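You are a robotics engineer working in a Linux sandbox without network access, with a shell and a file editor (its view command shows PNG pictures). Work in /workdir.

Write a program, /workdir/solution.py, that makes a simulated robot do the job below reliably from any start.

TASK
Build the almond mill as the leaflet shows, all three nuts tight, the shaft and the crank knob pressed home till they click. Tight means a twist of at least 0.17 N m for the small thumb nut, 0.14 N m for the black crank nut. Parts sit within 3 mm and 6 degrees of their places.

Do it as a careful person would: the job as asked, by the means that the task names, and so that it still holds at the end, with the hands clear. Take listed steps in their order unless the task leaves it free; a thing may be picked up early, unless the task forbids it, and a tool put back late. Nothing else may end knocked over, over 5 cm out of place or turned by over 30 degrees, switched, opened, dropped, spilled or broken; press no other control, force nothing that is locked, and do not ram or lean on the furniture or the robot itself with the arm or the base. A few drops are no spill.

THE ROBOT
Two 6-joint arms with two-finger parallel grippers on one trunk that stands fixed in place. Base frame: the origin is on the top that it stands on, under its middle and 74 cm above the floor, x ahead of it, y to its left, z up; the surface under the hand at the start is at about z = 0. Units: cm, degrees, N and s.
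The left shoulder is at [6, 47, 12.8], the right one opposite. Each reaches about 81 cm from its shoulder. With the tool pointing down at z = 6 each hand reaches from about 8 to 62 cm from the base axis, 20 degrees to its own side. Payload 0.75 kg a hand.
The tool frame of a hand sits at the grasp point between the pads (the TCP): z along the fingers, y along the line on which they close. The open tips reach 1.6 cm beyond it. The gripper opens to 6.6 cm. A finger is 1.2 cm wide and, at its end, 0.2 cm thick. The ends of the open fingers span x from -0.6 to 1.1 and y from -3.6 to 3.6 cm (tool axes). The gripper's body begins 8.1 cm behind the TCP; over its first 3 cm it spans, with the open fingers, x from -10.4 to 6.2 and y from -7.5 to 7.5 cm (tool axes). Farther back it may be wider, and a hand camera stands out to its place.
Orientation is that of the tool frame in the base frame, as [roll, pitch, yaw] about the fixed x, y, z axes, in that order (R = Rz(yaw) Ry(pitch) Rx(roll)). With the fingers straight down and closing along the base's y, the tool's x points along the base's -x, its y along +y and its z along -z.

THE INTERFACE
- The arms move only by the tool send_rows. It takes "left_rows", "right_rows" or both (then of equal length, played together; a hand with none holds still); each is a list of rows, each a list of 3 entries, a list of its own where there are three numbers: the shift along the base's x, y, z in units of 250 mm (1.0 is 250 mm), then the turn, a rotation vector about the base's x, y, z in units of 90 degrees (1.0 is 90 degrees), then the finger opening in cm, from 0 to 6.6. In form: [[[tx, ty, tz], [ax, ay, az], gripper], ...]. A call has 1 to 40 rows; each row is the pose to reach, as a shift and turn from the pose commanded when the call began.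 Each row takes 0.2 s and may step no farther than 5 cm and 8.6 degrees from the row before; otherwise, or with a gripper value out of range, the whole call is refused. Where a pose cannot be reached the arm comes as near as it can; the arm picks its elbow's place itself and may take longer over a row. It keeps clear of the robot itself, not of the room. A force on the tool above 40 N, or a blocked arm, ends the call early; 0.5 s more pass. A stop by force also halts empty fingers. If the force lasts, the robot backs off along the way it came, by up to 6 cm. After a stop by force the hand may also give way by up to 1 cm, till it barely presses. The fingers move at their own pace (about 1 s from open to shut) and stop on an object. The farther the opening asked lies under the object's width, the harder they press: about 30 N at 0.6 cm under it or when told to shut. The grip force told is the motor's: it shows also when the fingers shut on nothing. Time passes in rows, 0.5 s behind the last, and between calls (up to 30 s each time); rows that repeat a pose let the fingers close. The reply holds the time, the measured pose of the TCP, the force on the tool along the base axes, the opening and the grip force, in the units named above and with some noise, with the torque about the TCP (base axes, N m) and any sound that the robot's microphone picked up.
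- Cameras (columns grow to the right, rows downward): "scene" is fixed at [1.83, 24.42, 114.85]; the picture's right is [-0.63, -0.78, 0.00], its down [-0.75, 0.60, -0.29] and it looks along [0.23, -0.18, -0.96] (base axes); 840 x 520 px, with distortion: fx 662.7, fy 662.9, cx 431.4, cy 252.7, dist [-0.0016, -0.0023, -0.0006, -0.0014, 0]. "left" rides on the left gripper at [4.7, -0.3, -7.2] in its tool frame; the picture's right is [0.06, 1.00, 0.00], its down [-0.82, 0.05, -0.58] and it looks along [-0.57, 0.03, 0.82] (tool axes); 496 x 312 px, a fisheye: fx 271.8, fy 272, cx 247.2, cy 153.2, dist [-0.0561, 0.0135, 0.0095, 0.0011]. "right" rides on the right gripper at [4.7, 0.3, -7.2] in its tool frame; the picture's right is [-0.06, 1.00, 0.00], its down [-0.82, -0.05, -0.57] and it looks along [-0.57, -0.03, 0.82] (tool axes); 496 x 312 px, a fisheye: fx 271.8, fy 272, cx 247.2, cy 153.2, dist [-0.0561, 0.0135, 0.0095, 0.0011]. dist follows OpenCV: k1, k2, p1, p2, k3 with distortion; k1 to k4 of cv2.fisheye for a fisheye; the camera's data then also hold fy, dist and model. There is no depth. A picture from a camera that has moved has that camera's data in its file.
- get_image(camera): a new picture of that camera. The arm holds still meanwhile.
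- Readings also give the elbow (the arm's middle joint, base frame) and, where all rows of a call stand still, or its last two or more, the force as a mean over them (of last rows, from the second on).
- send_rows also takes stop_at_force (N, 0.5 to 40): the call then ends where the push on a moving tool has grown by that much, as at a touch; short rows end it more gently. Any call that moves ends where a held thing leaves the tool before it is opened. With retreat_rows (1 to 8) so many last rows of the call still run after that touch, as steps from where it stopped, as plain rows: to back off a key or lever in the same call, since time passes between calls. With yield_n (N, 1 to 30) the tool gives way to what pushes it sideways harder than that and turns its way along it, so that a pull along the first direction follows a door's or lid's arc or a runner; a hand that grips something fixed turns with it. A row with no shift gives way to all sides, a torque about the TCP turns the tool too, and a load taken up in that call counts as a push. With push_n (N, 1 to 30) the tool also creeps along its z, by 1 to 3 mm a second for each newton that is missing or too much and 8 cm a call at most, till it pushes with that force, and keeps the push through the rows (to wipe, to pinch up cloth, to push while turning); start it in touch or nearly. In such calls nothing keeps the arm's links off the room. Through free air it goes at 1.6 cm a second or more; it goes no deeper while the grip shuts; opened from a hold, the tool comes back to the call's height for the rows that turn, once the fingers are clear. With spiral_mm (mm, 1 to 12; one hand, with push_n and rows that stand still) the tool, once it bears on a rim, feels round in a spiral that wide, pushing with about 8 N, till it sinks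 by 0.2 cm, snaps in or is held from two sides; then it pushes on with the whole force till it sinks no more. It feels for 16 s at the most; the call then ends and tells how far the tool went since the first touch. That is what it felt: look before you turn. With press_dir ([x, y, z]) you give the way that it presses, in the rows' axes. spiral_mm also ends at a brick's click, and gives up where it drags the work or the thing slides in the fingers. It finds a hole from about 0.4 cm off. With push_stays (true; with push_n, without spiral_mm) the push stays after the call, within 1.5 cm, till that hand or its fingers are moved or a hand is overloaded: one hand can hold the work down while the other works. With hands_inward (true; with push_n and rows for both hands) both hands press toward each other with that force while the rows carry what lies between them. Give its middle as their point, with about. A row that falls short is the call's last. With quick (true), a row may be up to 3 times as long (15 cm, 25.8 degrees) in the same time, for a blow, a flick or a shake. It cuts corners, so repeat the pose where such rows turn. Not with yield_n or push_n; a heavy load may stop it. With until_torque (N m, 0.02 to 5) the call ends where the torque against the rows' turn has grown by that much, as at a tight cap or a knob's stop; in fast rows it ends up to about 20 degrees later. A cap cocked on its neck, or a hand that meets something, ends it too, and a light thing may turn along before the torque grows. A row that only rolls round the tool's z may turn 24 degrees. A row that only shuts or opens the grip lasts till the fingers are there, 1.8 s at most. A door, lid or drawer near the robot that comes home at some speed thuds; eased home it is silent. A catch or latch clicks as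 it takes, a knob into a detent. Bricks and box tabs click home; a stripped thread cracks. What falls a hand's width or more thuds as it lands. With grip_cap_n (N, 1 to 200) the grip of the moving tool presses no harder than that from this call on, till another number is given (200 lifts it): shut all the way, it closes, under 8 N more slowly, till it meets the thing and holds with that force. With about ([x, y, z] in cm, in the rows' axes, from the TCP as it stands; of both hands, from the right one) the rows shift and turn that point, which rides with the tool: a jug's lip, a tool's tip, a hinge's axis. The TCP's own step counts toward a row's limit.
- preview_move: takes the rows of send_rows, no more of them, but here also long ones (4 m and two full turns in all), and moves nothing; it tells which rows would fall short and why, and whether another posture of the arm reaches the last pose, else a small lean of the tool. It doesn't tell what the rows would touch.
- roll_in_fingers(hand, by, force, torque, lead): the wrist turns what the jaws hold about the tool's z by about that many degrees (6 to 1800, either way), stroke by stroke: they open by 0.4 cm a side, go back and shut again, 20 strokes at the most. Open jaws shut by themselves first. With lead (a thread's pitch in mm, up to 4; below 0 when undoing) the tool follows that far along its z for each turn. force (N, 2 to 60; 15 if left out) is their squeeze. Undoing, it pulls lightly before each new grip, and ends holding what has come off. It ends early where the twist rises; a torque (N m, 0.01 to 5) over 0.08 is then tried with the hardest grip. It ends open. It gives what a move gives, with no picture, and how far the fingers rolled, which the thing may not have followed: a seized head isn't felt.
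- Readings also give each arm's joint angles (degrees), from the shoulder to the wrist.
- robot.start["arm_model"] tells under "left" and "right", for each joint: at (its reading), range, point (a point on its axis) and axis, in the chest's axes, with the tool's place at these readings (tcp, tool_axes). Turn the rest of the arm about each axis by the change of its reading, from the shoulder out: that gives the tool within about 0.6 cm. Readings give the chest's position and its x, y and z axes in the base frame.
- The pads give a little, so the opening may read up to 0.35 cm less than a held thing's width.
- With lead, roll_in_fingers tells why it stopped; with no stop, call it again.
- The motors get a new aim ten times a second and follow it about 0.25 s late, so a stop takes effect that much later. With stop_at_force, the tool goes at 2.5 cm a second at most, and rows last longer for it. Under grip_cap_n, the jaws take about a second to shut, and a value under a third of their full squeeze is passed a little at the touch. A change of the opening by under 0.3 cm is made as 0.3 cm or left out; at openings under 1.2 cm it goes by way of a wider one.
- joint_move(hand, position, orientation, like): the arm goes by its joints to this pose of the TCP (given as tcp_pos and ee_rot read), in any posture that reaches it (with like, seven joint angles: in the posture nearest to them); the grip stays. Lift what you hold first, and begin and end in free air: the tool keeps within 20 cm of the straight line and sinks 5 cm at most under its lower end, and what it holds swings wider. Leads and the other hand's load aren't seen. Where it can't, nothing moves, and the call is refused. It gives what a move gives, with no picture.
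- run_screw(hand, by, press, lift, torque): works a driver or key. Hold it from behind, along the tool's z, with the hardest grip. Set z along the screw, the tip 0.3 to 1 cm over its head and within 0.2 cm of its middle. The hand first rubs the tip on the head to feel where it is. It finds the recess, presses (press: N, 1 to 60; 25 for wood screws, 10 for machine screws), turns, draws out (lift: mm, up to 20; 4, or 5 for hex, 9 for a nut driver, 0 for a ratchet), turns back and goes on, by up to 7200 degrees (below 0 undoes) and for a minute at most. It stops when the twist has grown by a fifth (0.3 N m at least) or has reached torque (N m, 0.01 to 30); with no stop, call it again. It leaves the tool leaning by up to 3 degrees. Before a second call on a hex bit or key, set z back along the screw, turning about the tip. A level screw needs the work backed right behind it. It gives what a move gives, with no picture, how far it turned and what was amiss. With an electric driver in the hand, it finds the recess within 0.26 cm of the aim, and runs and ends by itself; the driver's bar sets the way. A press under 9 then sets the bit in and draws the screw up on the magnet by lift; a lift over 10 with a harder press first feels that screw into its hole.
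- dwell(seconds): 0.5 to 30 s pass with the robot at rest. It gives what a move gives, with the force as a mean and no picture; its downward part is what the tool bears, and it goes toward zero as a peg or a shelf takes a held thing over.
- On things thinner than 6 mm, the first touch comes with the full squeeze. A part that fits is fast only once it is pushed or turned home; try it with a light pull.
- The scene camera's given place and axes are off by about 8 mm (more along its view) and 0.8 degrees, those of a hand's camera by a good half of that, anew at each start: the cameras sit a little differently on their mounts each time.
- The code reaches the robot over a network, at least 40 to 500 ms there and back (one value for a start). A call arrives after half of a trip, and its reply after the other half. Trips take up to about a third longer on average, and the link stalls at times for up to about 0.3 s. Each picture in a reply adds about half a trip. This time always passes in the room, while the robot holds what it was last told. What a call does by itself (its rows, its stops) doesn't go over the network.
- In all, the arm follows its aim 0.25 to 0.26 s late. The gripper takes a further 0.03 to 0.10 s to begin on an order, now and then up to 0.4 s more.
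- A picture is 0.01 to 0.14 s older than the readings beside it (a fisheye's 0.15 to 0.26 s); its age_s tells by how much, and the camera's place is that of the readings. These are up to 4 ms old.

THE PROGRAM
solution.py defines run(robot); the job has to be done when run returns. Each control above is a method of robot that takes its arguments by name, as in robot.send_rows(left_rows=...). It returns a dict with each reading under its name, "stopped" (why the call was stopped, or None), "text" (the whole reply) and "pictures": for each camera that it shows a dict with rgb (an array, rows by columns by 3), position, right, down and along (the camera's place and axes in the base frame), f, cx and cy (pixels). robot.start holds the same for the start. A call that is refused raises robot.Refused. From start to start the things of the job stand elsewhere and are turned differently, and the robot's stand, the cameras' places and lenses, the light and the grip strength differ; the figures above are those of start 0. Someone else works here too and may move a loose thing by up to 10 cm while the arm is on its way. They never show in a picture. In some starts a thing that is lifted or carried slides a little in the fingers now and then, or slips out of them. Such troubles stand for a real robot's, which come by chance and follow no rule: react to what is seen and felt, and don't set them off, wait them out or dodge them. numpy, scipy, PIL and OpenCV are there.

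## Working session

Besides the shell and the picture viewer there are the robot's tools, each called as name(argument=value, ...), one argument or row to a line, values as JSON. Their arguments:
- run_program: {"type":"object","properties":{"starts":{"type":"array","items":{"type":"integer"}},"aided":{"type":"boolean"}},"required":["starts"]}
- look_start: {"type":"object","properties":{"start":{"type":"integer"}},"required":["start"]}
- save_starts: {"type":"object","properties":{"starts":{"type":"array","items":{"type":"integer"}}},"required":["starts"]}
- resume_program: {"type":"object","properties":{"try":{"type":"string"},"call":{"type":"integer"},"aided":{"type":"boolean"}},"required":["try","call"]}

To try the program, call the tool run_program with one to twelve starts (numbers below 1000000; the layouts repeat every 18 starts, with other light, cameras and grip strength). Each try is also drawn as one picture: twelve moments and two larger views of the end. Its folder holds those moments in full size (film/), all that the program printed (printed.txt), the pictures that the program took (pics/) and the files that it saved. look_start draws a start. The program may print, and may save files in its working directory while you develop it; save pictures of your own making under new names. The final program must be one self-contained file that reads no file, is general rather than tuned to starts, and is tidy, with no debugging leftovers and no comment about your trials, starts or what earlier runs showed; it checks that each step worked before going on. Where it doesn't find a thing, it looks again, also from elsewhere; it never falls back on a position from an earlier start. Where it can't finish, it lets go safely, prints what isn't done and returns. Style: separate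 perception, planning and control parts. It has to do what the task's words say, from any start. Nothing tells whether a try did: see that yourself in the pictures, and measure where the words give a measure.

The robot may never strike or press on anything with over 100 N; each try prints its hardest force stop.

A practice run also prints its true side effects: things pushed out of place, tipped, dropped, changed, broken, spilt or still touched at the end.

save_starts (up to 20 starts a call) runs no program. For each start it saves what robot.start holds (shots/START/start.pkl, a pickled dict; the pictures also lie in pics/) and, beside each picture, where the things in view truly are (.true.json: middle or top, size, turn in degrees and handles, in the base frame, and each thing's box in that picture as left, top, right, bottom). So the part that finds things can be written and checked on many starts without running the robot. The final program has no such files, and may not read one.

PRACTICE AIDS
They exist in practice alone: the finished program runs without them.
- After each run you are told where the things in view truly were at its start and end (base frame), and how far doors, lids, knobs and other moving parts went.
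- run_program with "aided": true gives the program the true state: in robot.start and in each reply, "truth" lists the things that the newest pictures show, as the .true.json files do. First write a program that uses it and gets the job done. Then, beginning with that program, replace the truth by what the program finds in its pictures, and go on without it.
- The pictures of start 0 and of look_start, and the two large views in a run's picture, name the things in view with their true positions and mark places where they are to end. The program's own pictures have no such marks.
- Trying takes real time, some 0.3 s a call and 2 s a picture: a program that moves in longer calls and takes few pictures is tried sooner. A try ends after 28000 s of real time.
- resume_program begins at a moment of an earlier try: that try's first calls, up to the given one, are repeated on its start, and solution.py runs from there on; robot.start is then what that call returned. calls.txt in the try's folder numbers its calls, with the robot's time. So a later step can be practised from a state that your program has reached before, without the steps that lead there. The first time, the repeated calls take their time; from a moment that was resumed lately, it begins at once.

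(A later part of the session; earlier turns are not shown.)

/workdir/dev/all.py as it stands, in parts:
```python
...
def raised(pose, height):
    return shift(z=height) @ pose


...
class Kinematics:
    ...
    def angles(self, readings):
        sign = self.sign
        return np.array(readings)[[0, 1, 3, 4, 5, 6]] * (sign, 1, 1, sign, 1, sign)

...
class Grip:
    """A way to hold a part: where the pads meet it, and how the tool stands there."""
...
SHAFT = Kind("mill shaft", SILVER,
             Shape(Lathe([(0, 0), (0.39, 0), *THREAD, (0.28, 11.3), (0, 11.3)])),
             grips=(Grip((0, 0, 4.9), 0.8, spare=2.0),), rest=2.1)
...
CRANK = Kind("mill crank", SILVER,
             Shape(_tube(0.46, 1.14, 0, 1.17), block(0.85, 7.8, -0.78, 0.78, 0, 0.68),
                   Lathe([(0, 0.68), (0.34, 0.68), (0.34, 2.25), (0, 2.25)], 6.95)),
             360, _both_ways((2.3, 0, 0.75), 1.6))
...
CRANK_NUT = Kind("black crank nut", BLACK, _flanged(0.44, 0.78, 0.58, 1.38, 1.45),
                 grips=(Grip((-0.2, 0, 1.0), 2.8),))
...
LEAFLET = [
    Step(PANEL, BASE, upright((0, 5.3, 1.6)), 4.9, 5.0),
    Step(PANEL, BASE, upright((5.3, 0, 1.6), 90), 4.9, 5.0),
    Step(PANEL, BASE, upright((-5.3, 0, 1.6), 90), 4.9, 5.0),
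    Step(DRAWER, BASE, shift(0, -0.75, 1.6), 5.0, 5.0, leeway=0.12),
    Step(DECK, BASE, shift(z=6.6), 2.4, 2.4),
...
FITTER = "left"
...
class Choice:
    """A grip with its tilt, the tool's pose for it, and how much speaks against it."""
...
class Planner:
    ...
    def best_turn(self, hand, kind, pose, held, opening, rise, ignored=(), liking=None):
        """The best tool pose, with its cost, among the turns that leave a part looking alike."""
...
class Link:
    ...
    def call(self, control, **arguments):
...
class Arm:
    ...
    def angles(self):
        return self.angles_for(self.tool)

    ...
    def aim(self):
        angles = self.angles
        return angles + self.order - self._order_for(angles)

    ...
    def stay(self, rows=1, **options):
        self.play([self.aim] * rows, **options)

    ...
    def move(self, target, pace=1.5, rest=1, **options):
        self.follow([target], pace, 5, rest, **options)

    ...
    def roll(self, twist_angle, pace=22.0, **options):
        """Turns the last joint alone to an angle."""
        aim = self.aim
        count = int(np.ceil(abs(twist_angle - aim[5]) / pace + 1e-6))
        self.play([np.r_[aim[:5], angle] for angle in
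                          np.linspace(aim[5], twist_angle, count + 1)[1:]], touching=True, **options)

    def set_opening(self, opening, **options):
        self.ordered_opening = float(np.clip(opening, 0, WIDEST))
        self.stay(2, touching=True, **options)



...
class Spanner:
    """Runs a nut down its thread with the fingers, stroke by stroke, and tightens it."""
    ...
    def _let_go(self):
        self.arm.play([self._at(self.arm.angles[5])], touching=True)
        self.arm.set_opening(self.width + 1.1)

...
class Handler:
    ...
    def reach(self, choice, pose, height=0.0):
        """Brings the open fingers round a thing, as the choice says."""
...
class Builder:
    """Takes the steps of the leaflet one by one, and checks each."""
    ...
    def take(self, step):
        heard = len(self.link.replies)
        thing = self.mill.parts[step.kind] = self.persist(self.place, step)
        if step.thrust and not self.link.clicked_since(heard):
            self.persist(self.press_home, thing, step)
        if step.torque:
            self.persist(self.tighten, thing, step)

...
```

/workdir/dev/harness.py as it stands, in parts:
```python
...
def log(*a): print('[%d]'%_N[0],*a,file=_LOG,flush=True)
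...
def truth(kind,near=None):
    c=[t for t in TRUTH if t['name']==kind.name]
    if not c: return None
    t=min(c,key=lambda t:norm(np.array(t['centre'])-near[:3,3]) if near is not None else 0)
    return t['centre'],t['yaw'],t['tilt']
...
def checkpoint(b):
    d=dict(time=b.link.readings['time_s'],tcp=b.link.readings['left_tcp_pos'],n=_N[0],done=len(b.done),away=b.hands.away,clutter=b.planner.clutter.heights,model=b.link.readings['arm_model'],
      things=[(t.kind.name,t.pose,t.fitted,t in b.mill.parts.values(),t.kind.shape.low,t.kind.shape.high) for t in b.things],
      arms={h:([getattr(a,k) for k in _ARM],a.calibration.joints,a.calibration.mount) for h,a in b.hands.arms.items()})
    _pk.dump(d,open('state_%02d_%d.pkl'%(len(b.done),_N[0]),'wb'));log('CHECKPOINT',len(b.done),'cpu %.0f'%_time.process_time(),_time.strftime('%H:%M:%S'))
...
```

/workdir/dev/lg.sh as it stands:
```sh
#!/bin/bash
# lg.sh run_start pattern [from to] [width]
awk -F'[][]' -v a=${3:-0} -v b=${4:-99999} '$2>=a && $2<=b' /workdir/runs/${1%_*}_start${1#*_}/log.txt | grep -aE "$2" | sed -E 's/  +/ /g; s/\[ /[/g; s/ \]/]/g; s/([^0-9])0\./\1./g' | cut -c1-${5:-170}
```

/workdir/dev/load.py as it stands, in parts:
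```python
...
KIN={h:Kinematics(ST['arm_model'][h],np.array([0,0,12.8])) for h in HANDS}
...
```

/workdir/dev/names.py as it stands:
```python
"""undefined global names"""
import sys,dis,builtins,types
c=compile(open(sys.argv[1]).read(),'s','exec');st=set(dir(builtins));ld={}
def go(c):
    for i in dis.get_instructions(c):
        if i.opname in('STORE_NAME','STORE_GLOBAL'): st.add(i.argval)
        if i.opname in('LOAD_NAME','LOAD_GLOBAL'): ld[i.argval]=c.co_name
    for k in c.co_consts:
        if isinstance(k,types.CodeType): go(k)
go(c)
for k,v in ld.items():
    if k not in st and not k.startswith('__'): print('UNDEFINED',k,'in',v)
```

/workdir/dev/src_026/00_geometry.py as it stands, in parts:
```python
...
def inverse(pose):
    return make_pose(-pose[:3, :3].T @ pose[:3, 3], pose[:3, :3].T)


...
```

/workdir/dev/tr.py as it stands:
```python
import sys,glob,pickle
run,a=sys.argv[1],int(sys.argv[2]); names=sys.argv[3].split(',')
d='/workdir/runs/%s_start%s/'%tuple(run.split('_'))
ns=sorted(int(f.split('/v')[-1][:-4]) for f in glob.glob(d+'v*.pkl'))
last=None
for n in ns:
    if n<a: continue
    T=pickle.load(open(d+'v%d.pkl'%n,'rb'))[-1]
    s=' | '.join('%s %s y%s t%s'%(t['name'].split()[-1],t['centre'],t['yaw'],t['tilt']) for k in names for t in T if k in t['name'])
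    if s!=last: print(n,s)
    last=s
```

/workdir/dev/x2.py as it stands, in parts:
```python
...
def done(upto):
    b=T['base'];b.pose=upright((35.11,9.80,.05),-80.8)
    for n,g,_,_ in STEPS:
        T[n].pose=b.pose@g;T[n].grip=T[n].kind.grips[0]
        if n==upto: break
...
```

View /workdir/v/a.png

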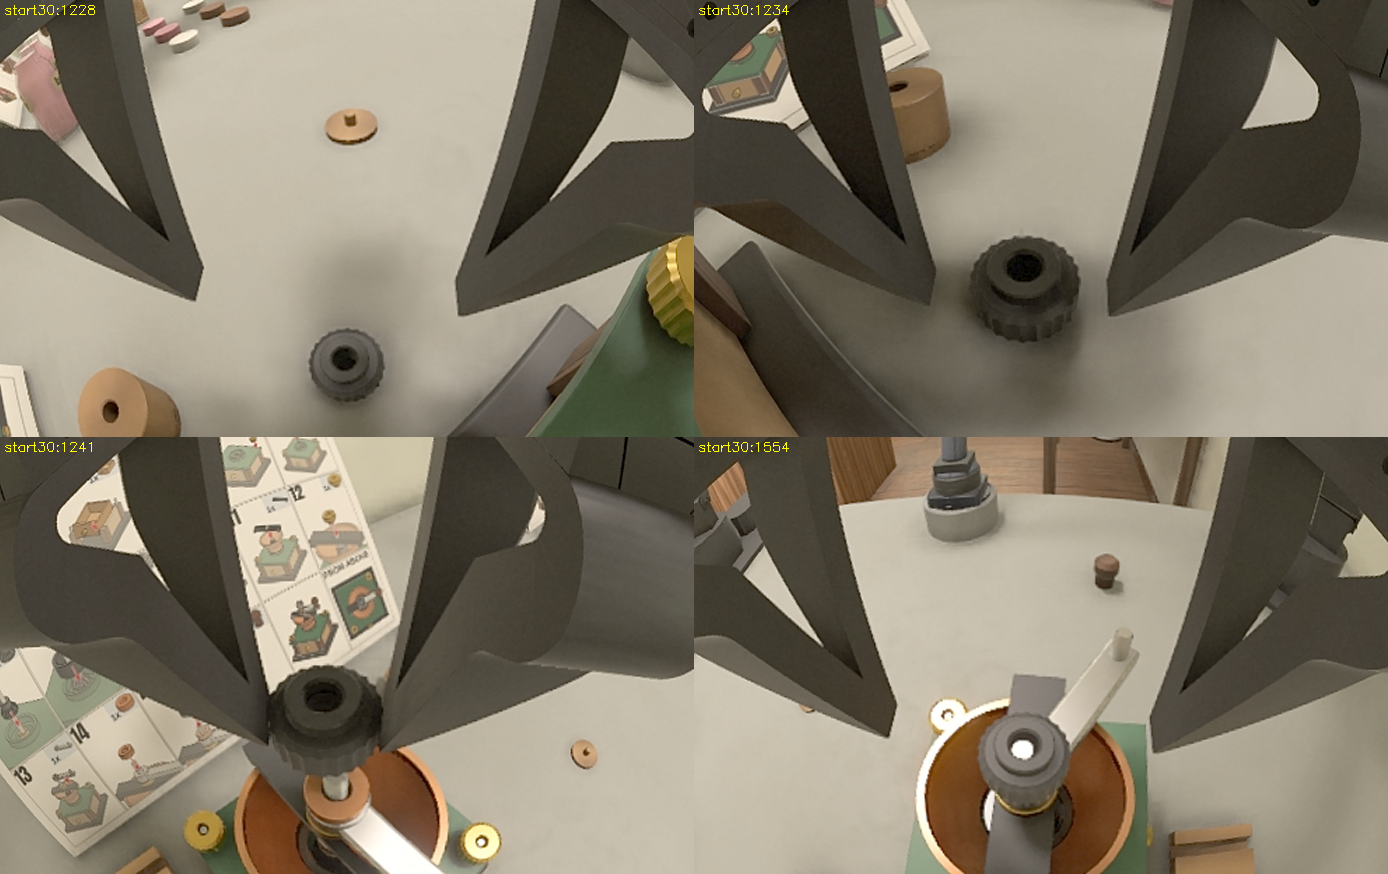

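```bash
cd /workdir/dev; for s in 31 33; do echo == $s; n=$(ls /workdir/runs/030_start$s/state_17_* | sed 's/.*_//; s/.pkl//'); python3 tr.py 030_$s $((n-200)) 'mill shaft,mill crank' | head -7; ./lg.sh 030_$s '^\[[0-9]+\] +(tighten|screw|SCREW|SETB|BOTTOM|press)' $((n-45)) $((n+50)) | tail -32 | cut -c1-80; done
```

```text
== 31
1522 shaft [36.8, 11.0, 12.7] y-79.0 t0 | crank [40.2, 10.7, 16.1] y-4.0 t5
1526 crank [40.2, 10.7, 16.1] y-4.0 t5
1539 shaft [36.8, 11.0, 12.7] y-79.0 t0 | crank [40.2, 10.7, 16.1] y-4.0 t5
1543 crank [40.2, 10.7, 16.1] y-4.0 t5
1549 shaft [36.8, 11.0, 12.7] y-79.0 t0 | crank [40.2, 10.7, 16.1] y-4.0 t5
1553 crank [40.2, 10.7, 16.1] y-4.0 t5
1556 shaft [36.8, 11.0, 12.7] y-79.0 t0 | crank [40.2, 10.7, 16.1] y-4.0 t5
[1665] screw aim -99 Tz .14 [.01 -. .15] 2.74
[1666] screw aim -81 Tz .14 [.02 -. .14] 2.74
[1667] screw aim -63 Tz .14 [.02 -.01 .14] 2.74
[1668] screw aim -45 Tz .11 [.03 -.02 .13] 2.74
[1669] screw aim -27 Tz .15 [.03 -.02 .12] 2.74
[1670] screw aim -9 Tz .14 [.01 -.02 .12] 2.74
[1671] screw aim 9 Tz .15 [.01 -.02 .11] 2.74
[1672] screw aim 27 Tz .15 [.01 -.02 .11] 2.74
[1673] screw aim 45 Tz .14 [.01 -.01 .11] 2.74
[1674] screw aim 63 Tz .15 [. -.01 .1] 2.74
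[1675] screw aim 81 Tz .12 [. -. .1] 2.74
[1676] screw aim 99 Tz .14 [-.01 .01 .1] 2.74
[1677] screw aim 117 Tz .14 [-.01 .01 .09] 2.74
[1678] screw aim 133 Tz .14 [. -. .08] 2.74
[1683] screw aim -135 Tz .11 [. -.07 .2] 2.66
[1684] screw aim -117 Tz .07 [. -.08 .19] 2.66
[1685] screw aim -99 Tz .14 [-.02 -.08 .18] 2.66
[1686] screw aim -81 Tz .14 [-.04 -.06 .18] 2.66
[1687] screw aim -63 Tz .11 [-.05 -.05 .16] 2.66
[1688] screw aim -45 Tz .11 [-.08 .01 .15] 2.66
[1689] screw aim -27 Tz .12 [-.08 .05 .15] 2.66
[1690] screw aim -9 Tz .14 [-.07 .05 .15] 2.66
[1691] screw aim 9 Tz .13 [-.04 .07 .14] 2.66
[1692] screw aim 27 Tz .11 [-.02 .08 .14] 2.66
[1693] screw aim 45 Tz .11 [.02 .1 .12] 2.66
[1694] screw aim 63 Tz .16 [.04 .1 .12] 2.66
[1695] screw aim 81 Tz .24 [.07 .08 .12] 2.66
[1697] screw aim 99 Tz .33 [.15 .12 .12] 2.66
[1699] screw aim 117 Tz .27 [.53 .17 .15] 2.58
[1704] tighten aim 119.7 lag .91 Tz .38 [.51 .13 .15] 2.55
[1706] SCREW True (np.float64(-153.0), np.float64(153.0))
[1708] SETBACK the left arm fell short of a pose
== 33
1667 shaft [34.7, 9.9, 12.7] y-77.0 t0 | crank [34.7, 6.6, 16.1] y-90.0 t5
1864 shaft [34.6, 9.9, 12.7] y161.0 t0 | crank [33.2, 6.9, 16.2] y-116.0 t2
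1896 shaft [34.6, 9.8, 12.8] y156.0 t1 | crank [33.0, 6.8, 16.1] y-118.0 t6
1941 shaft [34.5, 9.6, 12.9] y158.0 t4 | crank [32.9, 6.3, 15.9] y-116.0 t9
1961 shaft [34.4, 9.6, 12.9] y159.0 t4 | crank [32.9, 6.4, 16.0] y-115.0 t9
1982 shaft [34.4, 9.6, 12.9] y160.0 t4 | crank [32.9, 6.3, 15.9] y-115.0 t10
[1819] screw aim -135 Tz .09 [-.05 .01 -.01] 2.64
[1820] screw aim -117 Tz .16 [-.18 -.29 -.01] 2.7
[1821] screw aim -99 Tz .28 [-.53 -.53 -.] 2.55
[1823] screw aim -81 Tz .11 [-.96 -.55 -.02] 2.2
[1824] screw aim -63 Tz .25 [-1.41 -.34 -.03] 1.71
[1829] tighten aim -60.9 lag 1.07 Tz .17 [-.08 -.04 .08] 2.67
[1830] tighten aim -57.9 lag 1.06 Tz .21 [-.07 -.04 .07] 2.67
[1831] tighten aim -54.9 lag 1.09 Tz .15 [-.06 -.03 .07] 2.67
[1832] tighten aim -51.9 lag 1.09 Tz .16 [-.06 -.03 .08] 2.67
[1833] tighten aim -48.9 lag 1.27 Tz .13 [-.04 -.03 .07] 2.67
[1834] tighten aim -45.9 lag .99 Tz .21 [-.06 -.03 .08] 2.67
[1835] tighten aim -42.9 lag 1.09 Tz .21 [-.06 -.03 .08] 2.7
[1836] tighten aim -39.9 lag 1.09 Tz .22 [-.06 -.03 .08] 2.7
[1842] screw aim -135 Tz .08 [-.05 -.11 .11] 2.64
[1843] screw aim -117 Tz .17 [-.23 -.37 .09] 2.67
[1845] screw aim -99 Tz .07 [-.61 -.59 .05] 2.44
[1846] screw aim -81 Tz .12 [-1.06 -.59 .05] 2.09
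[1847] screw aim -63 Tz .21 [-1.47 -.33 .04] 1.51
[1852] tighten aim -60.8 lag 1.36 Tz .33 [-.27 -.11 .07] 2.67
[1853] tighten aim -57.8 lag 1.26 Tz .16 [-.29 -.09 .07] 2.67
[1854] tighten aim -54.8 lag .66 Tz .18 [-.34 -.07 .06] 2.64
[1855] tighten aim -51.8 lag 1.13 Tz .22 [-.37 -.06 .08] 2.64
[1856] tighten aim -48.8 lag 1.15 Tz .33 [-.41 -.04 .08] 2.61
[1857] tighten aim -45.8 lag 1.31 Tz .29 [-.44 -.03 .06] 2.61
[1858] tighten aim -42.8 lag 1.43 Tz .28 [-.47 . .06] 2.58
[1859] tighten aim -39.8 lag 1.55 Tz .38 [-.51 .03 .07] 2.58
[1861] SCREW True (np.float64(-153.0), np.float64(153.0))
[1887] BOTTOM [.1 -.01 -.07 .14]
[1888] press 7 [31.41 3.28 19.08] bear 3.1
[1889] press 10 [31.35 3.26 19.] bear 7.0
[1890] press 13 [31.27 3.23 18.85] bear 7.5
[1911] press 7 [34.2 3.1 19.62] bear .3
```

```bash
cd /workdir/dev; cat src/15_arm.py; cat mk.sh; python3 -c "
from load import *
print(KIN['left'].limits, KIN['right'].limits)"; grep -n "^def \|^class \|^[A-Z_]* = " src/00_geometry.py src/10_solids.py src/20_view.py src/22_calibrate.py src/24_table.py | cut -c1-170
```

```text
class Kinematics:
    """One arm's geometry. Its six angles: waist, shoulder, elbow, roll, pitch and twist."""

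    def __init__(self, model, chest):
        points, at = np.array(model["point"]), model["at"]
        self.sign = float(np.sign(model["axis"][0][2]))
        self.shoulder = points[1] + chest
        upper = points[3] - points[1]
        self.upper, self.fore = norm(upper), norm(points[5] - points[3])
        self.hand = norm(np.array(model["tcp"]) - points[5])
        outward = turn_z(self.sign * at[0])[:3, 0]
        self.crook = heading((upper[2], upper @ outward)) - at[1]
        self.limits = np.array(model["range"])[[0, 1, 3, 4, 5, 6]]
        self.camera = np.array([4.75, 0.3 * self.sign, -7.15])

    def angles(self, readings):
        sign = self.sign
        return np.array(readings)[[0, 1, 3, 4, 5, 6]] * (sign, 1, 1, sign, 1, sign)

    def elbow(self, angles):
        lean = turn_z(angles[0]) @ turn_y(angles[1] + self.crook)
        return self.shoulder + lean[:3, 2] * self.upper

    def overhang(self, angles):
        """How far the upper arm stands out sideways beyond its shoulder."""
        waist, lean = np.radians(angles[:2])
        return (np.sign(self.shoulder[1]) * self.upper * np.sin(lean) * np.sin(waist)
                + 4.6 * abs(np.cos(waist)) + 1.5 * abs(np.sin(waist)))

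    def hand_overhang(self, pose):
        return (np.sign(self.shoulder[1]) * (apply(pose, HAND_POINTS)[:, 1] - self.shoulder[1])).max()

    def hand_gap(self, pose):
        """How far the hand's middle is from the shoulder."""
        return norm(apply(pose, (0, 0, -9)) - self.shoulder)

    def wrist(self, pose):
        """The way from the shoulder to the wrist for a tool pose."""
        return pose[:3, 3] - pose[:3, 2] * self.hand - self.shoulder

    def forward(self, angles):
        forearm = turn_z(angles[0]) @ turn_y(angles[1] + angles[2]) @ shift(z=self.fore)
        wrist = turn_z(angles[3]) @ turn_y(angles[4]) @ turn_z(angles[5])
        return shift(*self.elbow(angles)) @ forearm @ wrist @ shift(z=self.hand)

    def solve(self, pose):
        """The angles for a tool pose, elbow up and wrist bent down; None out of reach."""
        wrist = self.wrist(pose)
        span, a, b = norm(wrist), self.upper, self.fore
        if not 5 < span < a + b:
            return None
        waist, lean = heading(wrist), heading((wrist[2], norm(wrist[:2])))
        upper = lean - np.degrees(np.arccos((a * a + span * span - b * b) / (2 * a * span)))
        fore = lean + np.degrees(np.arccos((b * b + span * span - a * a) / (2 * b * span)))
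        rest = (turn_z(waist) @ turn_y(fore))[:3, :3].T @ pose[:3, :3]
        return np.array([waist, upper - self.crook, fore - upper + self.crook,
                         heading(rest[:, 2]), tilt_of(rest), heading((-rest[2, 0], rest[2, 1]))])


# One finger in the tool's axes, with y counted outward from its pad: its blade, its root,
# and the three edges that its own camera sees against the background.
FINGER_BLADE = [(-0.3, 0, 1.6), (0.82, 0, 1.6), (-0.3, 0.17, 1.6), (0.82, 0.17, 1.6),
                (-2.35, 0.6, -4.2), (-2.35, 2.6, -4.2), (2.2, 0.65, -4.2), (2.0, 2.6, -4.2),
                (1.65, 2.05, -2.5)]
FINGER_ROOT = [(x, y, z) for y in (0.65, 2.62)
               for x, z in ((2.1, -3.9), (2.6, -4.45), (2.7, -5.2), (2.2, -7.0), (-2.2, -7.0),
                            (-2.6, -5.0), (-2.35, -4.0))]
FINGER_EDGES = [((1.61, 2.01, -2.5), (0.79, 0.17, 1.6)), ((0.79, 0.01, 1.6), (-0.16, 0, 1.6)),
                ((-0.16, 0, 1.6), (-2.31, 0.6, -4.2))]
FINGER_HULLS = [ConvexHull(points).equations for points in (FINGER_BLADE, FINGER_ROOT)]
PAD = np.array([0.2, 0.0, 1.0])
WIDEST = 6.6

# The hand behind the fingers as boxes (x, y and z ranges): rail, motor, and the two cameras.
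HAND_BOXES = [((-2.6, 2.3), (-7.5, 7.5), (-11.3, -8.1)), ((-3.4, 2.0), (-2.2, 2.2), (-21, -12)),
              ((2.8, 6.2), (-1.2, 1.2), (-9.0, -6.9)), ((-10.6, -3.4), (-2.3, 2.3), (-13, -9.6))]


def grid(box, step):
    axes = [np.linspace(low, high, int(np.ceil((high - low) / step)) + 1) for low, high in box]
    return np.array(list(itertools.product(*axes)))


HAND_POINTS = np.vstack([grid(box, 1.8) for box in HAND_BOXES])
FINGER_POINTS = np.vstack([np.linspace(FINGER_BLADE[tip], FINGER_BLADE[root], 6)
                           for tip, root in ((0, 4), (1, 6), (2, 5), (3, 7))] + [FINGER_ROOT])


def both_fingers(points, opening):
    """Points of one finger as those of both, in the tool's axes."""
    points = np.array(points, float) + (0, opening / 2, 0)
    return np.concatenate([points, points * (1, -1, 1)])


#!/bin/bash
cd /workdir/dev; cat src/*.py "$@" > ../solution.py; python3 names.py ../solution.py; date
[[-175.  175.]
 [-104.   70.]
 [   2.  178.]
 [-175.  175.]
 [-105.  126.]
 [-175.  175.]] [[-175.  175.]
 [-104.   70.]
 [   2.  178.]
 [-175.  175.]
 [-105.  126.]
 [-175.  175.]]
src/00_geometry.py:23:HANDS = ("left", "right")
src/00_geometry.py:24:UP = np.array([0.0, 0.0, 1.0])
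src/00_geometry.py:25:DOWN = np.diag([-1.0, 1.0, -1.0, 1.0])
src/00_geometry.py:28:def first(option):
src/00_geometry.py:32:def shift(x=0.0, y=0.0, z=0.0):
src/00_geometry.py:38:def _turn(angle, i, j):
src/00_geometry.py:45:def turn_x(angle):
src/00_geometry.py:49:def turn_y(angle):
src/00_geometry.py:53:def turn_z(angle):
src/00_geometry.py:57:def make_pose(position, rotation):
src/00_geometry.py:63:def apply(pose, points):
src/00_geometry.py:67:def twist(six):
src/00_geometry.py:72:def rotation_between(start, end):
src/00_geometry.py:76:def blend(start, end, share):
src/00_geometry.py:81:def raised(pose, height):
src/00_geometry.py:85:def heading(vector):
src/00_geometry.py:89:def yaw_of(pose):
src/00_geometry.py:93:def tilt_of(pose):
src/00_geometry.py:97:def upright(position, yaw=0.0):
src/00_geometry.py:101:def wrap(angle, period=360.0):
src/00_geometry.py:105:def norm(vectors):
src/00_geometry.py:109:def unit(vectors):
src/00_geometry.py:113:def flat_distance(a, b):
src/00_geometry.py:117:def circle(radius, count, z=0.0):
src/10_solids.py:1:class Prism:
src/10_solids.py:52:class Lathe:
src/10_solids.py:108:def _sample_edges(lines, rings, spacing):
src/10_solids.py:121:def block(x0, x1, y0, y1, bottom, top, holes=()):
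src/10_solids.py:125:class Shape:
src/20_view.py:5:EDGE_BINS = 8
src/20_view.py:9:class Calibration:
src/20_view.py:24:class View:
src/20_view.py:174:class Outline:
src/20_view.py:188:def outline(view, shape, pose, others=(), spacing=3.0):
src/20_view.py:202:def edge_support(view, edges, moves):
src/20_view.py:210:def pixel_motion(view, edges, pose, pivot):
src/20_view.py:218:class Fit:
src/20_view.py:226:def refine(views, shape, pose, freedom, others=(), pivot=None, reach=4.0, carried=False):
src/20_view.py:263:def search(views, shape, poses, offsets, others=(), carried=False, keep=1):
src/20_view.py:283:def offsets_within(step, x=0.0, y=0.0, z=0.0):
src/20_view.py:288:def locate(views, shape, pose, within, turn=0.0, others=(), lift=0.03, lean=0.05):
src/22_calibrate.py:2:def finger_distances(views):
src/22_calibrate.py:11:def finger_misfit(view, distances):
src/22_calibrate.py:17:def shared_features(views):
src/22_calibrate.py:43:def feature_misfit(views, numbers, rays):
src/22_calibrate.py:52:def robust_fit(misfit, values, spread, widths):
src/22_calibrate.py:68:def edge_sightings(view, thing, others):
src/22_calibrate.py:80:class Calibrator:
src/24_table.py:2:CELL = 0.25
src/24_table.py:3:STOREY = 0.5
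src/24_table.py:4:TABLE = ((-4.0, 70.0), (-42.0, 62.0))
src/24_table.py:7:def bell(offsets):
src/24_table.py:11:class TableMap:
src/24_table.py:105:def nearest_views(views, shape, pose, count=5):
src/24_table.py:111:def bodies_near(things, pose, but=None):
src/24_table.py:116:def best_quarter(views, kind, pose, others):
src/24_table.py:126:def recognise(table, wanted, known, least=0.5):
src/24_table.py:147:def find_leaflet(points):
src/24_table.py:164:class Clutter:
```

```bash
cd /workdir/dev; cat > x11.py <<'E'

def _tr(link,cam='scene'):
    link.call('get_image',camera=cam)
    log('TRUTH',cam,truth(SHAFT),truth(CRANK),truth(CRANK_NUT))
def _meas(arm,steps):
    for s in steps:
        arm.roll(arm.aim[5]+s); t1=arm.torque; l1=arm.aim[5]-arm.angles[5]
        arm.stay(6,touching=True)
        log('M aim %.1f lag %.2f Tz %.2f | lag %.2f Tz %.3f'%(arm.aim[5],l1,t1,arm.aim[5]-arm.angles[5],arm.torque),arm.tool[:3,3],arm.opening)
def _tight(self,torque):
    arm=self.arm
    self._let_go(); arm.roll(self.low); _tr(arm.link); _tr(arm.link,'right')
    _meas(arm,[3,3,3])
    arm.set_opening(0,grip_cap_n=200)
    for k in range(3):
        _meas(arm,[2]*6); _tr(arm.link); _tr(arm.link,'right')
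    return True
Spanner._tighten=_tight
def _st(self): return 1 if self.arm.torque>0.2 else 0
Spanner._steady_torque=_st
def _go(self):
    shaft=self.mill.parts[SHAFT]
    grip=Grip((-0.2,0,11.1),0.8)
    _,tool=self.planner.best_turn(FITTER,SHAFT,shaft.pose,grip.tool(0),grip.opening,1)
    _tr(self.link)
    arm=self.handler.reach(Choice(0,FITTER,grip,0,tool),tool@inverse(grip.tool(0)),0).arm
    log('FREE'); _meas(arm,[3,3,3,10])
    arm.set_opening(0,grip_cap_n=200); log('GRIP')
    _meas(arm,[1,1,1,1,2,2,3,3]); _tr(self.link); _tr(self.link,'right')
    _meas(arm,[10,10]); arm.set_opening(2.5); arm.move(raised(arm.tool,4)); _tr(self.link)
    self.take(LEAFLET[16]); self.done.append(LEAFLET[16]); checkpoint(self)
Builder.go_on=_go
E
./mk.sh harness.py x11.py; sed -n '1184,1188p' /workdir/runs/030_start27/calls.txt
```

```text
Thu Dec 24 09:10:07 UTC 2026
1184 1748.4 s get_image
1185 1752.3 s send_rows
1186 1752.4 s get_image
1187 1756.8 s send_rows
1188 1756.9 s get_image
```

resume_program(
  try="030_start27",
  call=1186,
  aided=true,
)

```text
start 27: the program ran to its end; ended at 2082 s after 272 calls; force stops 0; side effects: none; picture: runs/031_start27/film.png
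truly, at the start (base frame, cm): mill base middle [31.4, 6.5, 4.5], turned -87.0 degrees; side panel middle [35.6, 21.5, 2.9], turned -90.0 degrees; side panel middle [39.6, 21.5, 2.9], turned -90.0 degrees; side panel middle [43.6, 21.5, 2.9], turned -90.0 degrees; meal drawer middle [21.7, 24.2, 2.4], turned -79.0 degrees; green deck plate middle [36.7, 39.3, 1.1], turned -103.0 degrees; cone burr middle [53.9, -20.9, 1.1], turned -39.0 degrees; ring burr middle [18.2, -4.4, 1.1], turned 26.0 degrees; feed worm middle [2.0, -18.1, 1.1], turned -125.0 degrees; copper hopper middle [38.4, -22.1, 2.4], turned -77.0 degrees; black bridge middle [27.7, -21.4, 0.7], turned -99.0 degrees; brass bush middle [19.2, -31.5, 0.8], turned -67.0 degrees; mill crank middle [11.4, -13.4, 1.1], turned -30.0 degrees; copper spacer middle [24.9, -9.4, 0.4], turned -72.0 degrees; small thumb nut middle [1.0, 30.9, 0.8], turned -101.0 degrees; small thumb nut middle [24.2, 38.7, 0.8], turned 69.0 degrees
truly, at the end (base frame, cm): mill base middle [31.4, 6.5, 4.5], turned -87.0 degrees; side panel middle [31.7, 1.2, 4.1], turned 3.0 degrees; meal drawer middle [29.9, 6.4, 4.0], turned -87.0 degrees; green deck plate middle [31.4, 6.4, 7.7], turned 93.0 degrees; cone burr middle [31.5, 6.5, 9.3], turned 39.0 degrees; ring burr middle [31.4, 6.4, 8.7], turned 46.0 degrees; feed worm middle [31.5, 6.4, 11.4], turned -136.0 degrees; copper hopper middle [31.4, 6.3, 11.2], turned 14.0 degrees; black bridge middle [31.4, 6.4, 13.8], turned -87.0 degrees; brass bush middle [31.4, 6.5, 14.5], turned -18.0 degrees; mill crank middle [30.9, 3.1, 16.2], turned -99.0 degrees; copper spacer middle [31.5, 6.4, 16.8], turned -108.0 degrees; small thumb nut middle [25.6, 11.7, 8.3], turned -70.0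 degrees; small thumb nut middle [37.2, 1.3, 8.3], turned 80.0 degrees; mill shaft middle [31.4, 6.4, 12.7], turned 180.0 degrees; black crank nut middle [31.4, 6.4, 18.0], turned -9.0 degrees
```

```bash
cd /workdir/dev; ./lg.sh 031_27 '^\[[0-9]+\] (M |TRUTH|FREE|GRIP|TAP|BOTTOM|SCREW)' ; ./lg.sh 031_27 'screw' | tail -8
```

```text
[1187] TRUTH scene None ([32.5, 3.3, 16.1], -71.0, 5) None
[1192] FREE
[1194] M aim 1.3 lag .43 Tz .09 | lag .14 Tz .070 [30.59 6.88 19.13] 2.43
[1196] M aim 4.3 lag .56 Tz .08 | lag .38 Tz .080 [30.61 6.84 19.11] 2.43
[1198] M aim 7.3 lag .39 Tz .12 | lag .28 Tz .070 [30.58 6.83 19.05] 2.43
[1200] M aim 17.3 lag .58 Tz .06 | lag .38 Tz .110 [30.57 6.85 19.04] 2.43
[1201] GRIP
[1203] M aim 18.3 lag .32 Tz .09 | lag .24 Tz .080 [30.72 6.9 19.05] .61
[1205] M aim 19.3 lag .13 Tz .09 | lag -.09 Tz .050 [30.75 6.88 19.06] .61
[1207] M aim 20.3 lag .52 Tz .09 | lag .52 Tz .110 [30.74 6.89 19.05] .61
[1209] M aim 21.3 lag .62 Tz .13 | lag .52 Tz .110 [30.74 6.89 19.05] .61
[1211] M aim 23.3 lag .62 Tz .13 | lag .42 Tz .110 [30.74 6.89 19.05] .61
[1213] M aim 25.3 lag .51 Tz .16 | lag .40 Tz .120 [30.75 6.9 19.05] .61
[1215] M aim 28.3 lag .44 Tz .12 | lag .34 Tz .140 [30.76 6.89 19.05] .61
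[1217] M aim 31.3 lag .33 Tz .16 | lag .23 Tz .120 [30.76 6.9 19.05] .61
[1218] TRUTH scene None ([32.4, 3.2, 16.1], -73.0, 5) None
[1219] TRUTH right ([31.4, 6.4, 12.7], -72.0, 0) ([32.4, 3.2, 16.1], -73.0, 5) ([17.1, 2.5, .8], 71.0, 0)
[1221] M aim 41.3 lag .53 Tz .17 | lag .24 Tz .050 [30.79 6.84 19.07] .61
[1223] M aim 51.3 lag .70 Tz .12 | lag .33 Tz .080 [30.82 6.87 19.06] .61
[1226] TRUTH scene ([31.4, 6.4, 12.7], -75.0, 0) ([32.3, 3.2, 16.1], -75.0, 5) ([17.1, 2.5, .8], 71.0, 0)
[1242] GRIPPED black crank nut w 2.7 sup .47 156 moved [-.01 -.04 -.] d [.04 .01 -.04]
[1250] TAP False h -.40 [.01 .03 .01] bear 4.9
[1253] TAP False h -.40 [-.01 . .] bear 4.0
[1256] TAP False h -.40 [.02 .03 -.] bear 3.3
[1259] TAP False h -.39 [-. .03 .1] bear 2.4
[1262] TAP False h -.12 [-.04 -.06 .18] bear 2.4
[1265] TAP False h -.10 [.13 -.07 .18] bear 8.8
[1268] TAP True h -.40 [-.02 .03 -.08] bear 1.8
[1269] BOTTOM [.01 .03 -.07 .75]
[1404] TRUTH scene ([31.4, 6.4, 12.7], -147.0, 0) ([31.0, 3.1, 16.2], -98.0, 2) ([31.4, 6.4, 18.0], 26.0, 0)
[1405] TRUTH right ([31.4, 6.4, 12.7], -147.0, 0) ([31.0, 3.1, 16.2], -98.0, 2) ([31.4, 6.4, 18.0], 26.0, 0)
[1407] M aim -150.0 lag .13 Tz .08 | lag -.09 Tz .100 [30.79 6.71 19.38] 3.95
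[1409] M aim -147.0 lag .06 Tz .12 | lag -.02 Tz .080 [30.88 6.74 19.4] 3.95
[1411] M aim -144.0 lag .09 Tz .09 | lag .10 Tz .110 [30.87 6.73 19.42] 3.95
[1414] M aim -142.0 lag .24 Tz .18 | lag -.06 Tz .100 [30.75 6.7 19.42] 2.7
[1416] M aim -140.0 lag .34 Tz .14 | lag .24 Tz .080 [30.76 6.71 19.42] 2.7
[1418] M aim -138.0 lag .24 Tz .13 | lag .14 Tz .070 [30.76 6.71 19.42] 2.7
[1420] M aim -136.0 lag .24 Tz .20 | lag -.06 Tz .130 [30.75 6.7 19.42] 2.7
[1422] M aim -134.0 lag .44 Tz .09 | lag .34 Tz .100 [30.76 6.71 19.42] 2.7
[1424] M aim -132.0 lag .19 Tz .19 | lag -.20 Tz .100 [30.76 6.7 19.42] 2.7
[1425] TRUTH scene ([31.4, 6.4, 12.7], -158.0, 0) ([31.0, 3.1, 16.2], -98.0, 2) ([31.4, 6.4, 18.0], 14.0, 0)
[1426] TRUTH right ([31.4, 6.4, 12.7], -158.0, 0) ([31.0, 3.1, 16.2], -98.0, 2) ([31.4, 6.4, 18.0], 14.0, 0)
[1428] M aim -130.0 lag .30 Tz .12 | lag .20 Tz .080 [30.75 6.71 19.42] 2.7
[1430] M aim -128.0 lag .30 Tz .21 | lag -.10 Tz .100 [30.75 6.71 19.42] 2.7
[1432] M aim -126.0 lag .40 Tz .17 | lag .10 Tz .100 [30.75 6.71 19.42] 2.7
[1434] M aim -124.0 lag .40 Tz .14 | lag .01 Tz .110 [30.74 6.71 19.42] 2.7
[1436] M aim -122.0 lag .41 Tz .16 | lag .21 Tz .080 [30.74 6.71 19.42] 2.7
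[1438] M aim -120.0 lag .41 Tz .13 | lag .31 Tz .140 [30.74 6.71 19.42] 2.7
[1439] TRUTH scene ([31.4, 6.4, 12.7], -169.0, 0) ([31.0, 3.1, 16.2], -99.0, 2) ([31.4, 6.4, 18.0], 3.0, 0)
[1440] TRUTH right ([31.4, 6.4, 12.7], -169.0, 0) ([31.0, 3.1, 16.2], -99.0, 2) ([31.4, 6.4, 18.0], 3.0, 0)
[1442] M aim -118.0 lag .31 Tz .10 | lag .21 Tz .130 [30.74 6.71 19.42] 2.7
[1444] M aim -116.0 lag .31 Tz .21 | lag -.09 Tz .100 [30.74 6.71 19.42] 2.7
[1446] M aim -114.0 lag .41 Tz .12 | lag .31 Tz .100 [30.74 6.71 19.42] 2.7
[1448] M aim -112.0 lag .16 Tz .23 | lag -.14 Tz .080 [30.75 6.7 19.43] 2.7
[1450] M aim -110.0 lag .27 Tz .16 | lag .07 Tz .080 [30.74 6.71 19.42] 2.7
[1452] M aim -108.0 lag .17 Tz .17 | lag -.13 Tz .110 [30.74 6.71 19.42] 2.7
[1453] TRUTH scene ([31.4, 6.4, 12.7], 180.0, 0) ([30.9, 3.1, 16.2], -99.0, 2) ([31.4, 6.4, 18.0], -9.0, 0)
[1454] TRUTH right ([31.4, 6.4, 12.7], 180.0, 0) ([30.9, 3.1, 16.2], -99.0, 2) ([31.4, 6.4, 18.0], -9.0, 0)
[1456] SCREW True (np.float64(-153.0), np.float64(153.0))
[1393] screw aim -45 Tz .12 [-.04 .05 -.09] 2.66
[1394] screw aim -27 Tz .13 [-.03 .07 -.1] 2.66
[1395] screw aim -9 Tz .07 [. .08 -.11] 2.66
[1396] screw aim 9 Tz .10 [-. .1 -.12] 2.66
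[1397] screw aim 27 Tz .11 [.03 .1 -.13] 2.66
[1398] screw aim 45 Tz .11 [.05 .09 -.13] 2.66
[1399] screw aim 63 Tz .16 [.07 .09 -.14] 2.66
[1400] screw aim 81 Tz .29 [.09 .09 -.13] 2.66
```

```bash
cd /workdir; grep -ah "until_torque" runs/0*/log.txt | cut -c1-330 | head -8; sed -n '218,298p' dev/src/20_view.py
```

```text
[6]    . send l 15 {'until_torque': 0.15} t 356.1 [41.41, 4.85, 9.14] F [1.2, 1.3, 0.4] Tz 0.18 w 2.3 11.7
[11]    . send l 15 {'until_torque': 0.15} t 368.0 [41.22, 5.5, 9.12] F [-10.1, 14.7, 0.4] Tz 0.14 w 2.38 10.1
[16]    . send l 15 {'until_torque': 0.15} t 380.3 [41.64, 5.36, 9.32] F [2.7, -1.8, -0.6] Tz 0.12 w 2.37 11.0
[21]    . send l 15 {'until_torque': 0.15} t 394.6 [41.61, 5.34, 9.55] F [7.6, -8.1, 1.1] Tz 0.08 w 2.38 10.7
[26]    . send l 15 {'until_torque': 0.15} t 406.7 [41.67, 5.35, 9.3] F [-2.6, 3.7, 0.9] Tz 0.06 w 2.38 10.4
[31]    . send l 15 {'until_torque': 0.15} t 419.3 [41.67, 5.35, 9.12] F [0.4, -0.3, -0.2] Tz 0.09 w 2.37 10.4
[36]    . send l 15 {'until_torque': 0.15} t 432.7 [41.64, 5.35, 9.12] F [4.9, -3.7, -0.1] Tz 0.07 w 2.37 10.4
[41]    . send l 15 {'until_torque': 0.15} t 445.2 [41.5, 5.39, 9.16] F [-4.9, 6.4, -0.6] Tz 0.08 w 2.38 11.1
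class Fit:
    """A pose found in pictures: the share of its edges seen there, and their number."""

    pose: np.ndarray
    support: float
    count: int


def refine(views, shape, pose, freedom, others=(), pivot=None, reach=4.0, carried=False):
    """Draws a shape onto the nearest edges of the views.

    freedom: how far the pose may be off, along and about the axes of the pivot, which is given
    in the shape's axes. A carried shape's pose is given in the tool's axes.
    """
    pivot = np.eye(4) if pivot is None else pivot
    stiffness = 1 / np.maximum(np.array(freedom, float), 1e-4) ** 2
    total, support, count = np.zeros(6), 0.0, 0
    for widths in ((reach / 2, reach / 3, reach / 4), (1.0, 0.8, 0.7), (0.7, 0.6, 0.6)):
        rows = []
        for view in views:
            placed = view.tool @ pose if carried else pose
            edges = outline(view, shape, placed, others)
            if len(edges.points):
                motion = pixel_motion(view, edges, placed, placed @ pivot)
                rows.append(((motion * edges.normals).sum(2).T, edges.weights,
                             *view.edges_across(edges.pixels, edges.normals, np.ceil(reach))))
        if not rows:
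            return Fit(pose, 0.0, 0)
        slopes, weights, offsets, sure = map(np.concatenate, zip(*rows))
        step = np.zeros(6)
        for width in np.repeat(widths, 3):
            belief = sure * np.exp(-0.5 * ((offsets - (slopes @ step)[:, None]) / width) ** 2)
            seen = belief.sum(1)
            aim = (belief * offsets).sum(1) / (seen + 1e-9)
            weighted = slopes.T * (seen / (seen + 0.25))
            step = np.linalg.solve(weighted @ slopes + np.diag(stiffness),
                                   weighted @ aim - stiffness * total)
        pose = pose @ pivot @ twist(step) @ inverse(pivot)
        total += step
        near = np.abs(offsets - (slopes @ step)[:, None]) < 1.1
        count = len(slopes)
        support = float((sure * near).max(1) @ weights / (count + 8))
    return Fit(pose, support, count)


def search(views, shape, poses, offsets, others=(), carried=False, keep=1):
    """The best few of the poses, each shifted by its best offset, with their support."""
    found = []
    for pose in poses:
        support, weight = np.zeros(len(offsets)), 1e-9
        for view in views:
            frame = view.tool if carried else np.eye(4)
            edges = outline(view, shape, frame @ pose, others, spacing=4.0)
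            if len(edges.points):
                pivot = frame @ shift(*pose[:3, 3])
                moves = np.tensordot(offsets, pixel_motion(view, edges, frame @ pose, pivot)[:3], 1)
                support += edge_support(view, edges, moves) * len(edges.points)
                weight += len(edges.points)
        for _ in range(keep):
            best = support.argmax()
            found.append((support[best] / weight, shift(*offsets[best]) @ pose))
            support[norm(offsets - offsets[best]) < 0.25] = 0
    return sorted(found, key=lambda entry: -entry[0])[:keep]


def offsets_within(step, x=0.0, y=0.0, z=0.0):
    axes = [np.arange(-round(reach / step), round(reach / step) + 1) * step for reach in (x, y, z)]
    return np.array(np.meshgrid(*axes)).reshape(3, -1).T


def locate(views, shape, pose, within, turn=0.0, others=(), lift=0.03, lean=0.05):
    """Finds a standing shape within some cm and some degrees of a pose."""
    step = 1.5 / max(view.scale(pose[:3, 3]) for view in views)
    count = int(np.ceil(np.radians(turn) * shape.radius / step / 2.5))
    poses = [pose @ turn_z(yaw) for yaw in np.linspace(-turn, turn, 2 * count + 1)]
    found = search(views, shape, poses, offsets_within(step, within, within), others, keep=2)
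    freedom = (1, 1, lift, lean, lean, 5 if turn else 0)
    fits = [refine(views, shape, guess, freedom, others) for _, guess in found]
    return max(fits, key=lambda fit: fit.support - 0.04 * flat_distance(fit.pose, pose))
```

```bash
cd /workdir; grep -ah "until_torque" runs/0*/log.txt | grep -a stopped | cut -c1-380 | head -4; grep -ah "stopped" runs/0[2-3]*/log.txt | sed -E 's/.*(stopped in row)/\1/; s/[0-9.]+/N/g' | sort | uniq -c | sort -rn | head -5 | cut -c1-250;  grep -ah "heard" runs/0[2-3]*/log.txt | sed -E 's/.*(heard)/\1/' | sort | uniq -c | sort -rn | head
```

```text
     35 stopped in row N (left hand): the held thing left the tool; the commanded pose is now the measured one
     12 [N] every row is in reach ['stopped', 'text', 'every row is in reach', 'truth', 'pictures']
      8 stopped in row N (left hand): the arm was blocked (upper arm on something outside); the commanded pose is now the measured one
      4 stopped in row N (right hand): the held thing left the tool; the commanded pose is now the measured one
      3 [N] right hand would fall short: row N, N, N, N (row N: the arm would meet the robot's body; short by N cm and N degrees; no clear posture reaches the last pose from here) ['stopped', 'text', 'right hand would fall short', 'truth', 'pictures'
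     18 heard: snap
      3 heard: pop
      1 heard: snap stops so far: 1
```

```bash
cd /workdir/dev; ./lg.sh 030_31 '^\[[0-9]+\] +(go|TAP|BOTTOM|press|HELD|MOUTH|SETB|=)' 1706 1770 | cut -c1-130 | tail -32; ./lg.sh 030_31 '.' 1707 1708 400
```

```text
[1730] go .40 lag .01 bear -.6 miss [.01 .03 -.1] err [.01 -.02 -.06 .03]
[1731] go .00 lag .03 bear 3.2 miss [-.12 .02 -.1] err [.02 -.01 -.09 .03]
[1734] go 2.50 lag -.11 bear -8.3 miss [.1 .02 -.] err [. . . .]
[1734] ===== crank knob left cost 2.5 tilt 15 spot False
[1738] MOUTH sup .56 302 [-.09 .07 .] [.31 -.38 -17.03]
[1743] go 1.35 lag -.12 bear -1.8 miss [-.08 .05 -.07] err [. . . .]
[1744] go .90 lag .03 bear .2 miss [.02 -.11 -.07] err [-.05 .03 -.04 -.07]
[1745] go .45 lag .04 bear .7 miss [-.04 -.04 -.06] err [-.04 -.01 -.06 -.06]
[1747] go .00 lag .04 bear -.1 miss [-. -.04 -.06] err [-.05 -.02 -.08 -.05]
[1751] go 3.50 lag .04 bear -9.5 miss [.01 .04 -.03] err [. . . .]
[1753] HELD crank knob w 2.66 sup [.71 .71 .71] took 0 same [. . .01] slid .02 swung .0 [43.29 8.3 22.17] yaw -66.3 tilt .9 None
[1754] go 2.80 lag -.20 bear .1 miss [.04 .06 .16] err [. . . .]
[1755] go 2.35 lag -.25 bear -1.7 miss [-.02 .04 .03] err [.03 .04 .1 -.12]
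[1756] go 1.90 lag .12 bear -1.2 miss [.02 .06 -.05] err [.02 .05 .11 -.21]
[1757] go 1.10 lag .11 bear 3.2 miss [. .02 -.02] err [.02 .05 .11 -.21]
[1757] TAP False h -.34 [. .02 -.02] bear 3.2
[1758] go 2.01 lag -.11 bear -6.6 miss [-.09 -.01 -.04] err [.02 .05 .11 -.21]
[1759] go 1.56 lag .01 bear -1.4 miss [-.13 -.05 -.05] err [.02 .05 .11 -.21]
[1760] go 1.10 lag .17 bear 1.7 miss [-.04 -.04 -.04] err [-.02 .04 .1 -.21]
[1760] TAP False h -.28 [-.09 . -.04] bear 1.7
[1761] go 2.07 lag .04 bear -3.0 miss [.07 .03 -.11] err [-.02 .04 .1 -.21]
[1762] go 1.62 lag -.00 bear -1.0 miss [-.01 -.06 -.11] err [-.02 .04 .1 -.21]
[1763] go 1.10 lag .16 bear -.2 miss [.07 -.01 -.03] err [-.02 .02 .07 -.21]
[1764] go .80 lag .45 bear 1.4 miss [.06 -.01 -.03] err [-.02 .02 .07 -.21]
[1765] go .60 lag .37 bear -1.4 miss [.08 .12 .15] err [-.02 .02 .07 -.21]
[1765] TAP True h -.58 [.09 .03 .15] bear -1.4
[1766] go .00 lag .14 bear -.1 miss [.01 -. .1] err [-.02 .02 .07 -.21]
[1767] go -.30 lag .28 bear 2.9 miss [.05 .03 .16] err [-.02 .02 .07 -.21]
[1767] BOTTOM [.1 .04 .24 -.02]
[1768] press 7 [43.33 8.36 19.28] bear 6.1
[1769] press 10 [43.4 8.5 19.11] bear 5.7
[1770] press 13 [43.53 8.6 18.99] bear 9.5
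[1707] . send l 5 t 2692.5 [37.38, 11.17, 21.86] F [-5.4, 8.3, -4.5] Tz -.03 w 3.88 .0
[1707] go 2.50 lag -.06 bear -5.0 miss [-.02 .03 .01] err [. . . .]
[1707] CHECKPOINT 17 cpu 106 08:30:17
[1707] ===== crank knob left cost 2.3 tilt -45 spot [14. 16.]
[1708] . send l 34 t 2700.3 [10.53, 34.88, 8.37] F [2.0, -.4, 2.9] Tz -.07 w 6.57 .0 left hand out of reach, approached as far as the arm can: row 32 (row 32: the arm would meet the robot's body; short by .3 cm and .0 degrees)
[1708] SETBACK the left arm fell short of a pose
```

```bash
cd /workdir/dev; n=$(./lg.sh 030_32 'DRAW' | sed -E 's/^\[([0-9]+).*/\1/'); ./lg.sh 030_32 '.' $((n-1)) $((n+18)) 190 | grep -v "go "; ./lg.sh 030_32 'thing (mill base|panel rack|green|meal|shaft h|leaf)|^.[0-9]+. cal' | cut -c1-120; for s in 18 23 26 27 28 29 30 31 33 34 35; do ./lg.sh 030_$s 'DRAW|BASE' | cut -c1-110 | tr '\n' ' '; echo; done | grep DRAW
```

```text
[44] . send l 24 t 117.6 [38.63, 12.87, 17.47] F [7.6, -7.9, 1.4] Tz .06 w 6.59 .0
[45] BASE [.728, .682] [41.88 10.67 4.59] yaw -98.1 tilt .1 ([42.4, 10.4, 4.5], -98.0, 0)
[45] ===== DRAW [-3.8 .02 .] .18870296687897134
[46] . send l 11 t 121.7 [37.84, 15.97, 7.84] F [.3, -.5, 3.4] Tz -.08 w 6.59 .1
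[47] . send l 1 t 122.9 [37.81, 16.02, 6.99] F [.7, -.6, 3.2] Tz -.06 w 3.6 .0
[48] . send l 3 t 124.1 [37.82, 15.97, 5.94] F [.7, -.7, 3.2] Tz .01 w 3.6 .0
[49] . send l 3 t 125.2 [37.86, 15.92, 5.68] F [.0, .1, 1.4] Tz -.07 w 3.6 .0
[50] . send l 3 t 126.4 [37.84, 15.93, 5.25] F [.7, .2, 1.8] Tz -.06 w 3.6 .0
[51] . send l 2 {'grip_cap_n': 200} t 127.8 [37.85, 15.95, 5.21] F [-1.2, 2.3, 3.4] Tz -.02 w 1.98 24.9
[52] . send l 17 t 131.7 [35.82, 16.57, 5.3] F [17.7, -10.4, -5.2] Tz .31 w 2.02 25.0
[53] . send l 2 t 132.7 [35.82, 16.61, 5.29] F [-3.5, 3.1, -1.8] Tz .16 w 1.98 24.9
[54] . send l 2 t 133.9 [35.8, 16.57, 5.3] F [-4.0, 2.7, -.6] Tz .01 w 3.2 .1
[55] . send l 7 t 135.8 [35.83, 16.62, 9.2] F [.5, .7, -4.1] Tz -.05 w 3.2 .0
[56] . join l 0 {'position': [36.13421554785612, 16.17151193948623, 10.92825737236619], 'orientation': [-176.23741865206148, 4.681101743817778, 170.9177921844052], 'like': [45.5, 15.2, .0, 9
[57] . send l 27 t 142.6 [39.79, 10.63, 18.45] F [-7.0, 7.1, -3.2] Tz .05 w 6.59 .0
[59] . send l 35 t 150.3 [40.24, 10.73, 18.41] F [-7.7, 7.0, -3.1] Tz -.08 w 6.59 .1
[60] BASE [.698, .657] [40.33 11.55 4.6] yaw -95.2 tilt .1 ([40.9, 11.3, 4.5], -95.0, 0)
[60] CHECKPOINT 0 cpu 39 07:48:25
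[60] ===== side panel left cost 1.7 tilt 0 spot False
[61] . send l 26 t 157.5 [45.98, 10.24, 13.19] F [-8.4, 7.1, -1.8] Tz .05 w 6.59 .1
[63] . send l 15 t 161.2 [45.88, 10.24, 12.63] F [12.9, -11.1, 2.2] Tz -.08 w 6.59 .0
[40] cal left [.08 .12 .12 .77 1.73 -3.64] [.04 .27 -.65 -.16 -.51 .49]
[40] cal right [-.15 -.1 -.03 1.13 1.32 1.18] [-.11 -.06 -.69 .02 .47 .05]
[40] thing leaflet [60.14 9. 11.58] yaw -89.3 tilt 60.1
[40] thing mill base [41.88 10.66 4.54] yaw -98.0 tilt .1
[40] thing green deck plate [40.99 40.75 .97] yaw 90.2 tilt .0
[40] thing meal drawer [27.2 25.92 2.26] yaw -95.8 tilt .0
[40] thing panel rack [44.04 26.74 .55] yaw 90.1 tilt .0
[40] thing shaft holder [47.12 -3.22 1.28] yaw .0 tilt .0
[45] BASE [.802, .739] [31.88 3.08 4.66] yaw -91.5 tilt .2 ([32.0, 3.1, 4.5], -92.0, 0) [45] ===== DRAW [-1.02 3.66 .] .1531375490520502 [60] BASE [.796, .741] [30.77 5.4 4.72] yaw -92.9 tilt .3 ([30.9, 5.4, 4.5], -93.0, 0) 
[45] BASE [.825, .739] [40.74 10.39 4.5] yaw 177.7 tilt .2 ([41.5, 10.8, 4.5], 178.0, 0) [45] ===== DRAW [-3.24 1.99 .] .22158492415781889 [60] BASE [.832, .767] [38.75 12.02 4.55] yaw 177.7 tilt .2 ([39.5, 12.5, 4.5], 178.0, 0) 
[45] BASE [.717, .655] [37.87 8.75 4.73] yaw -3.3 tilt .1 ([37.8, 9.0, 4.5], -3.0, 0) [45] ===== DRAW [-.65 3.74 .] .21726095483250454 [60] BASE [.734, .68] [36.8 10.85 4.67] yaw -4.3 tilt .1 ([36.7, 11.1, 4.5], -4.0, 0) 
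```

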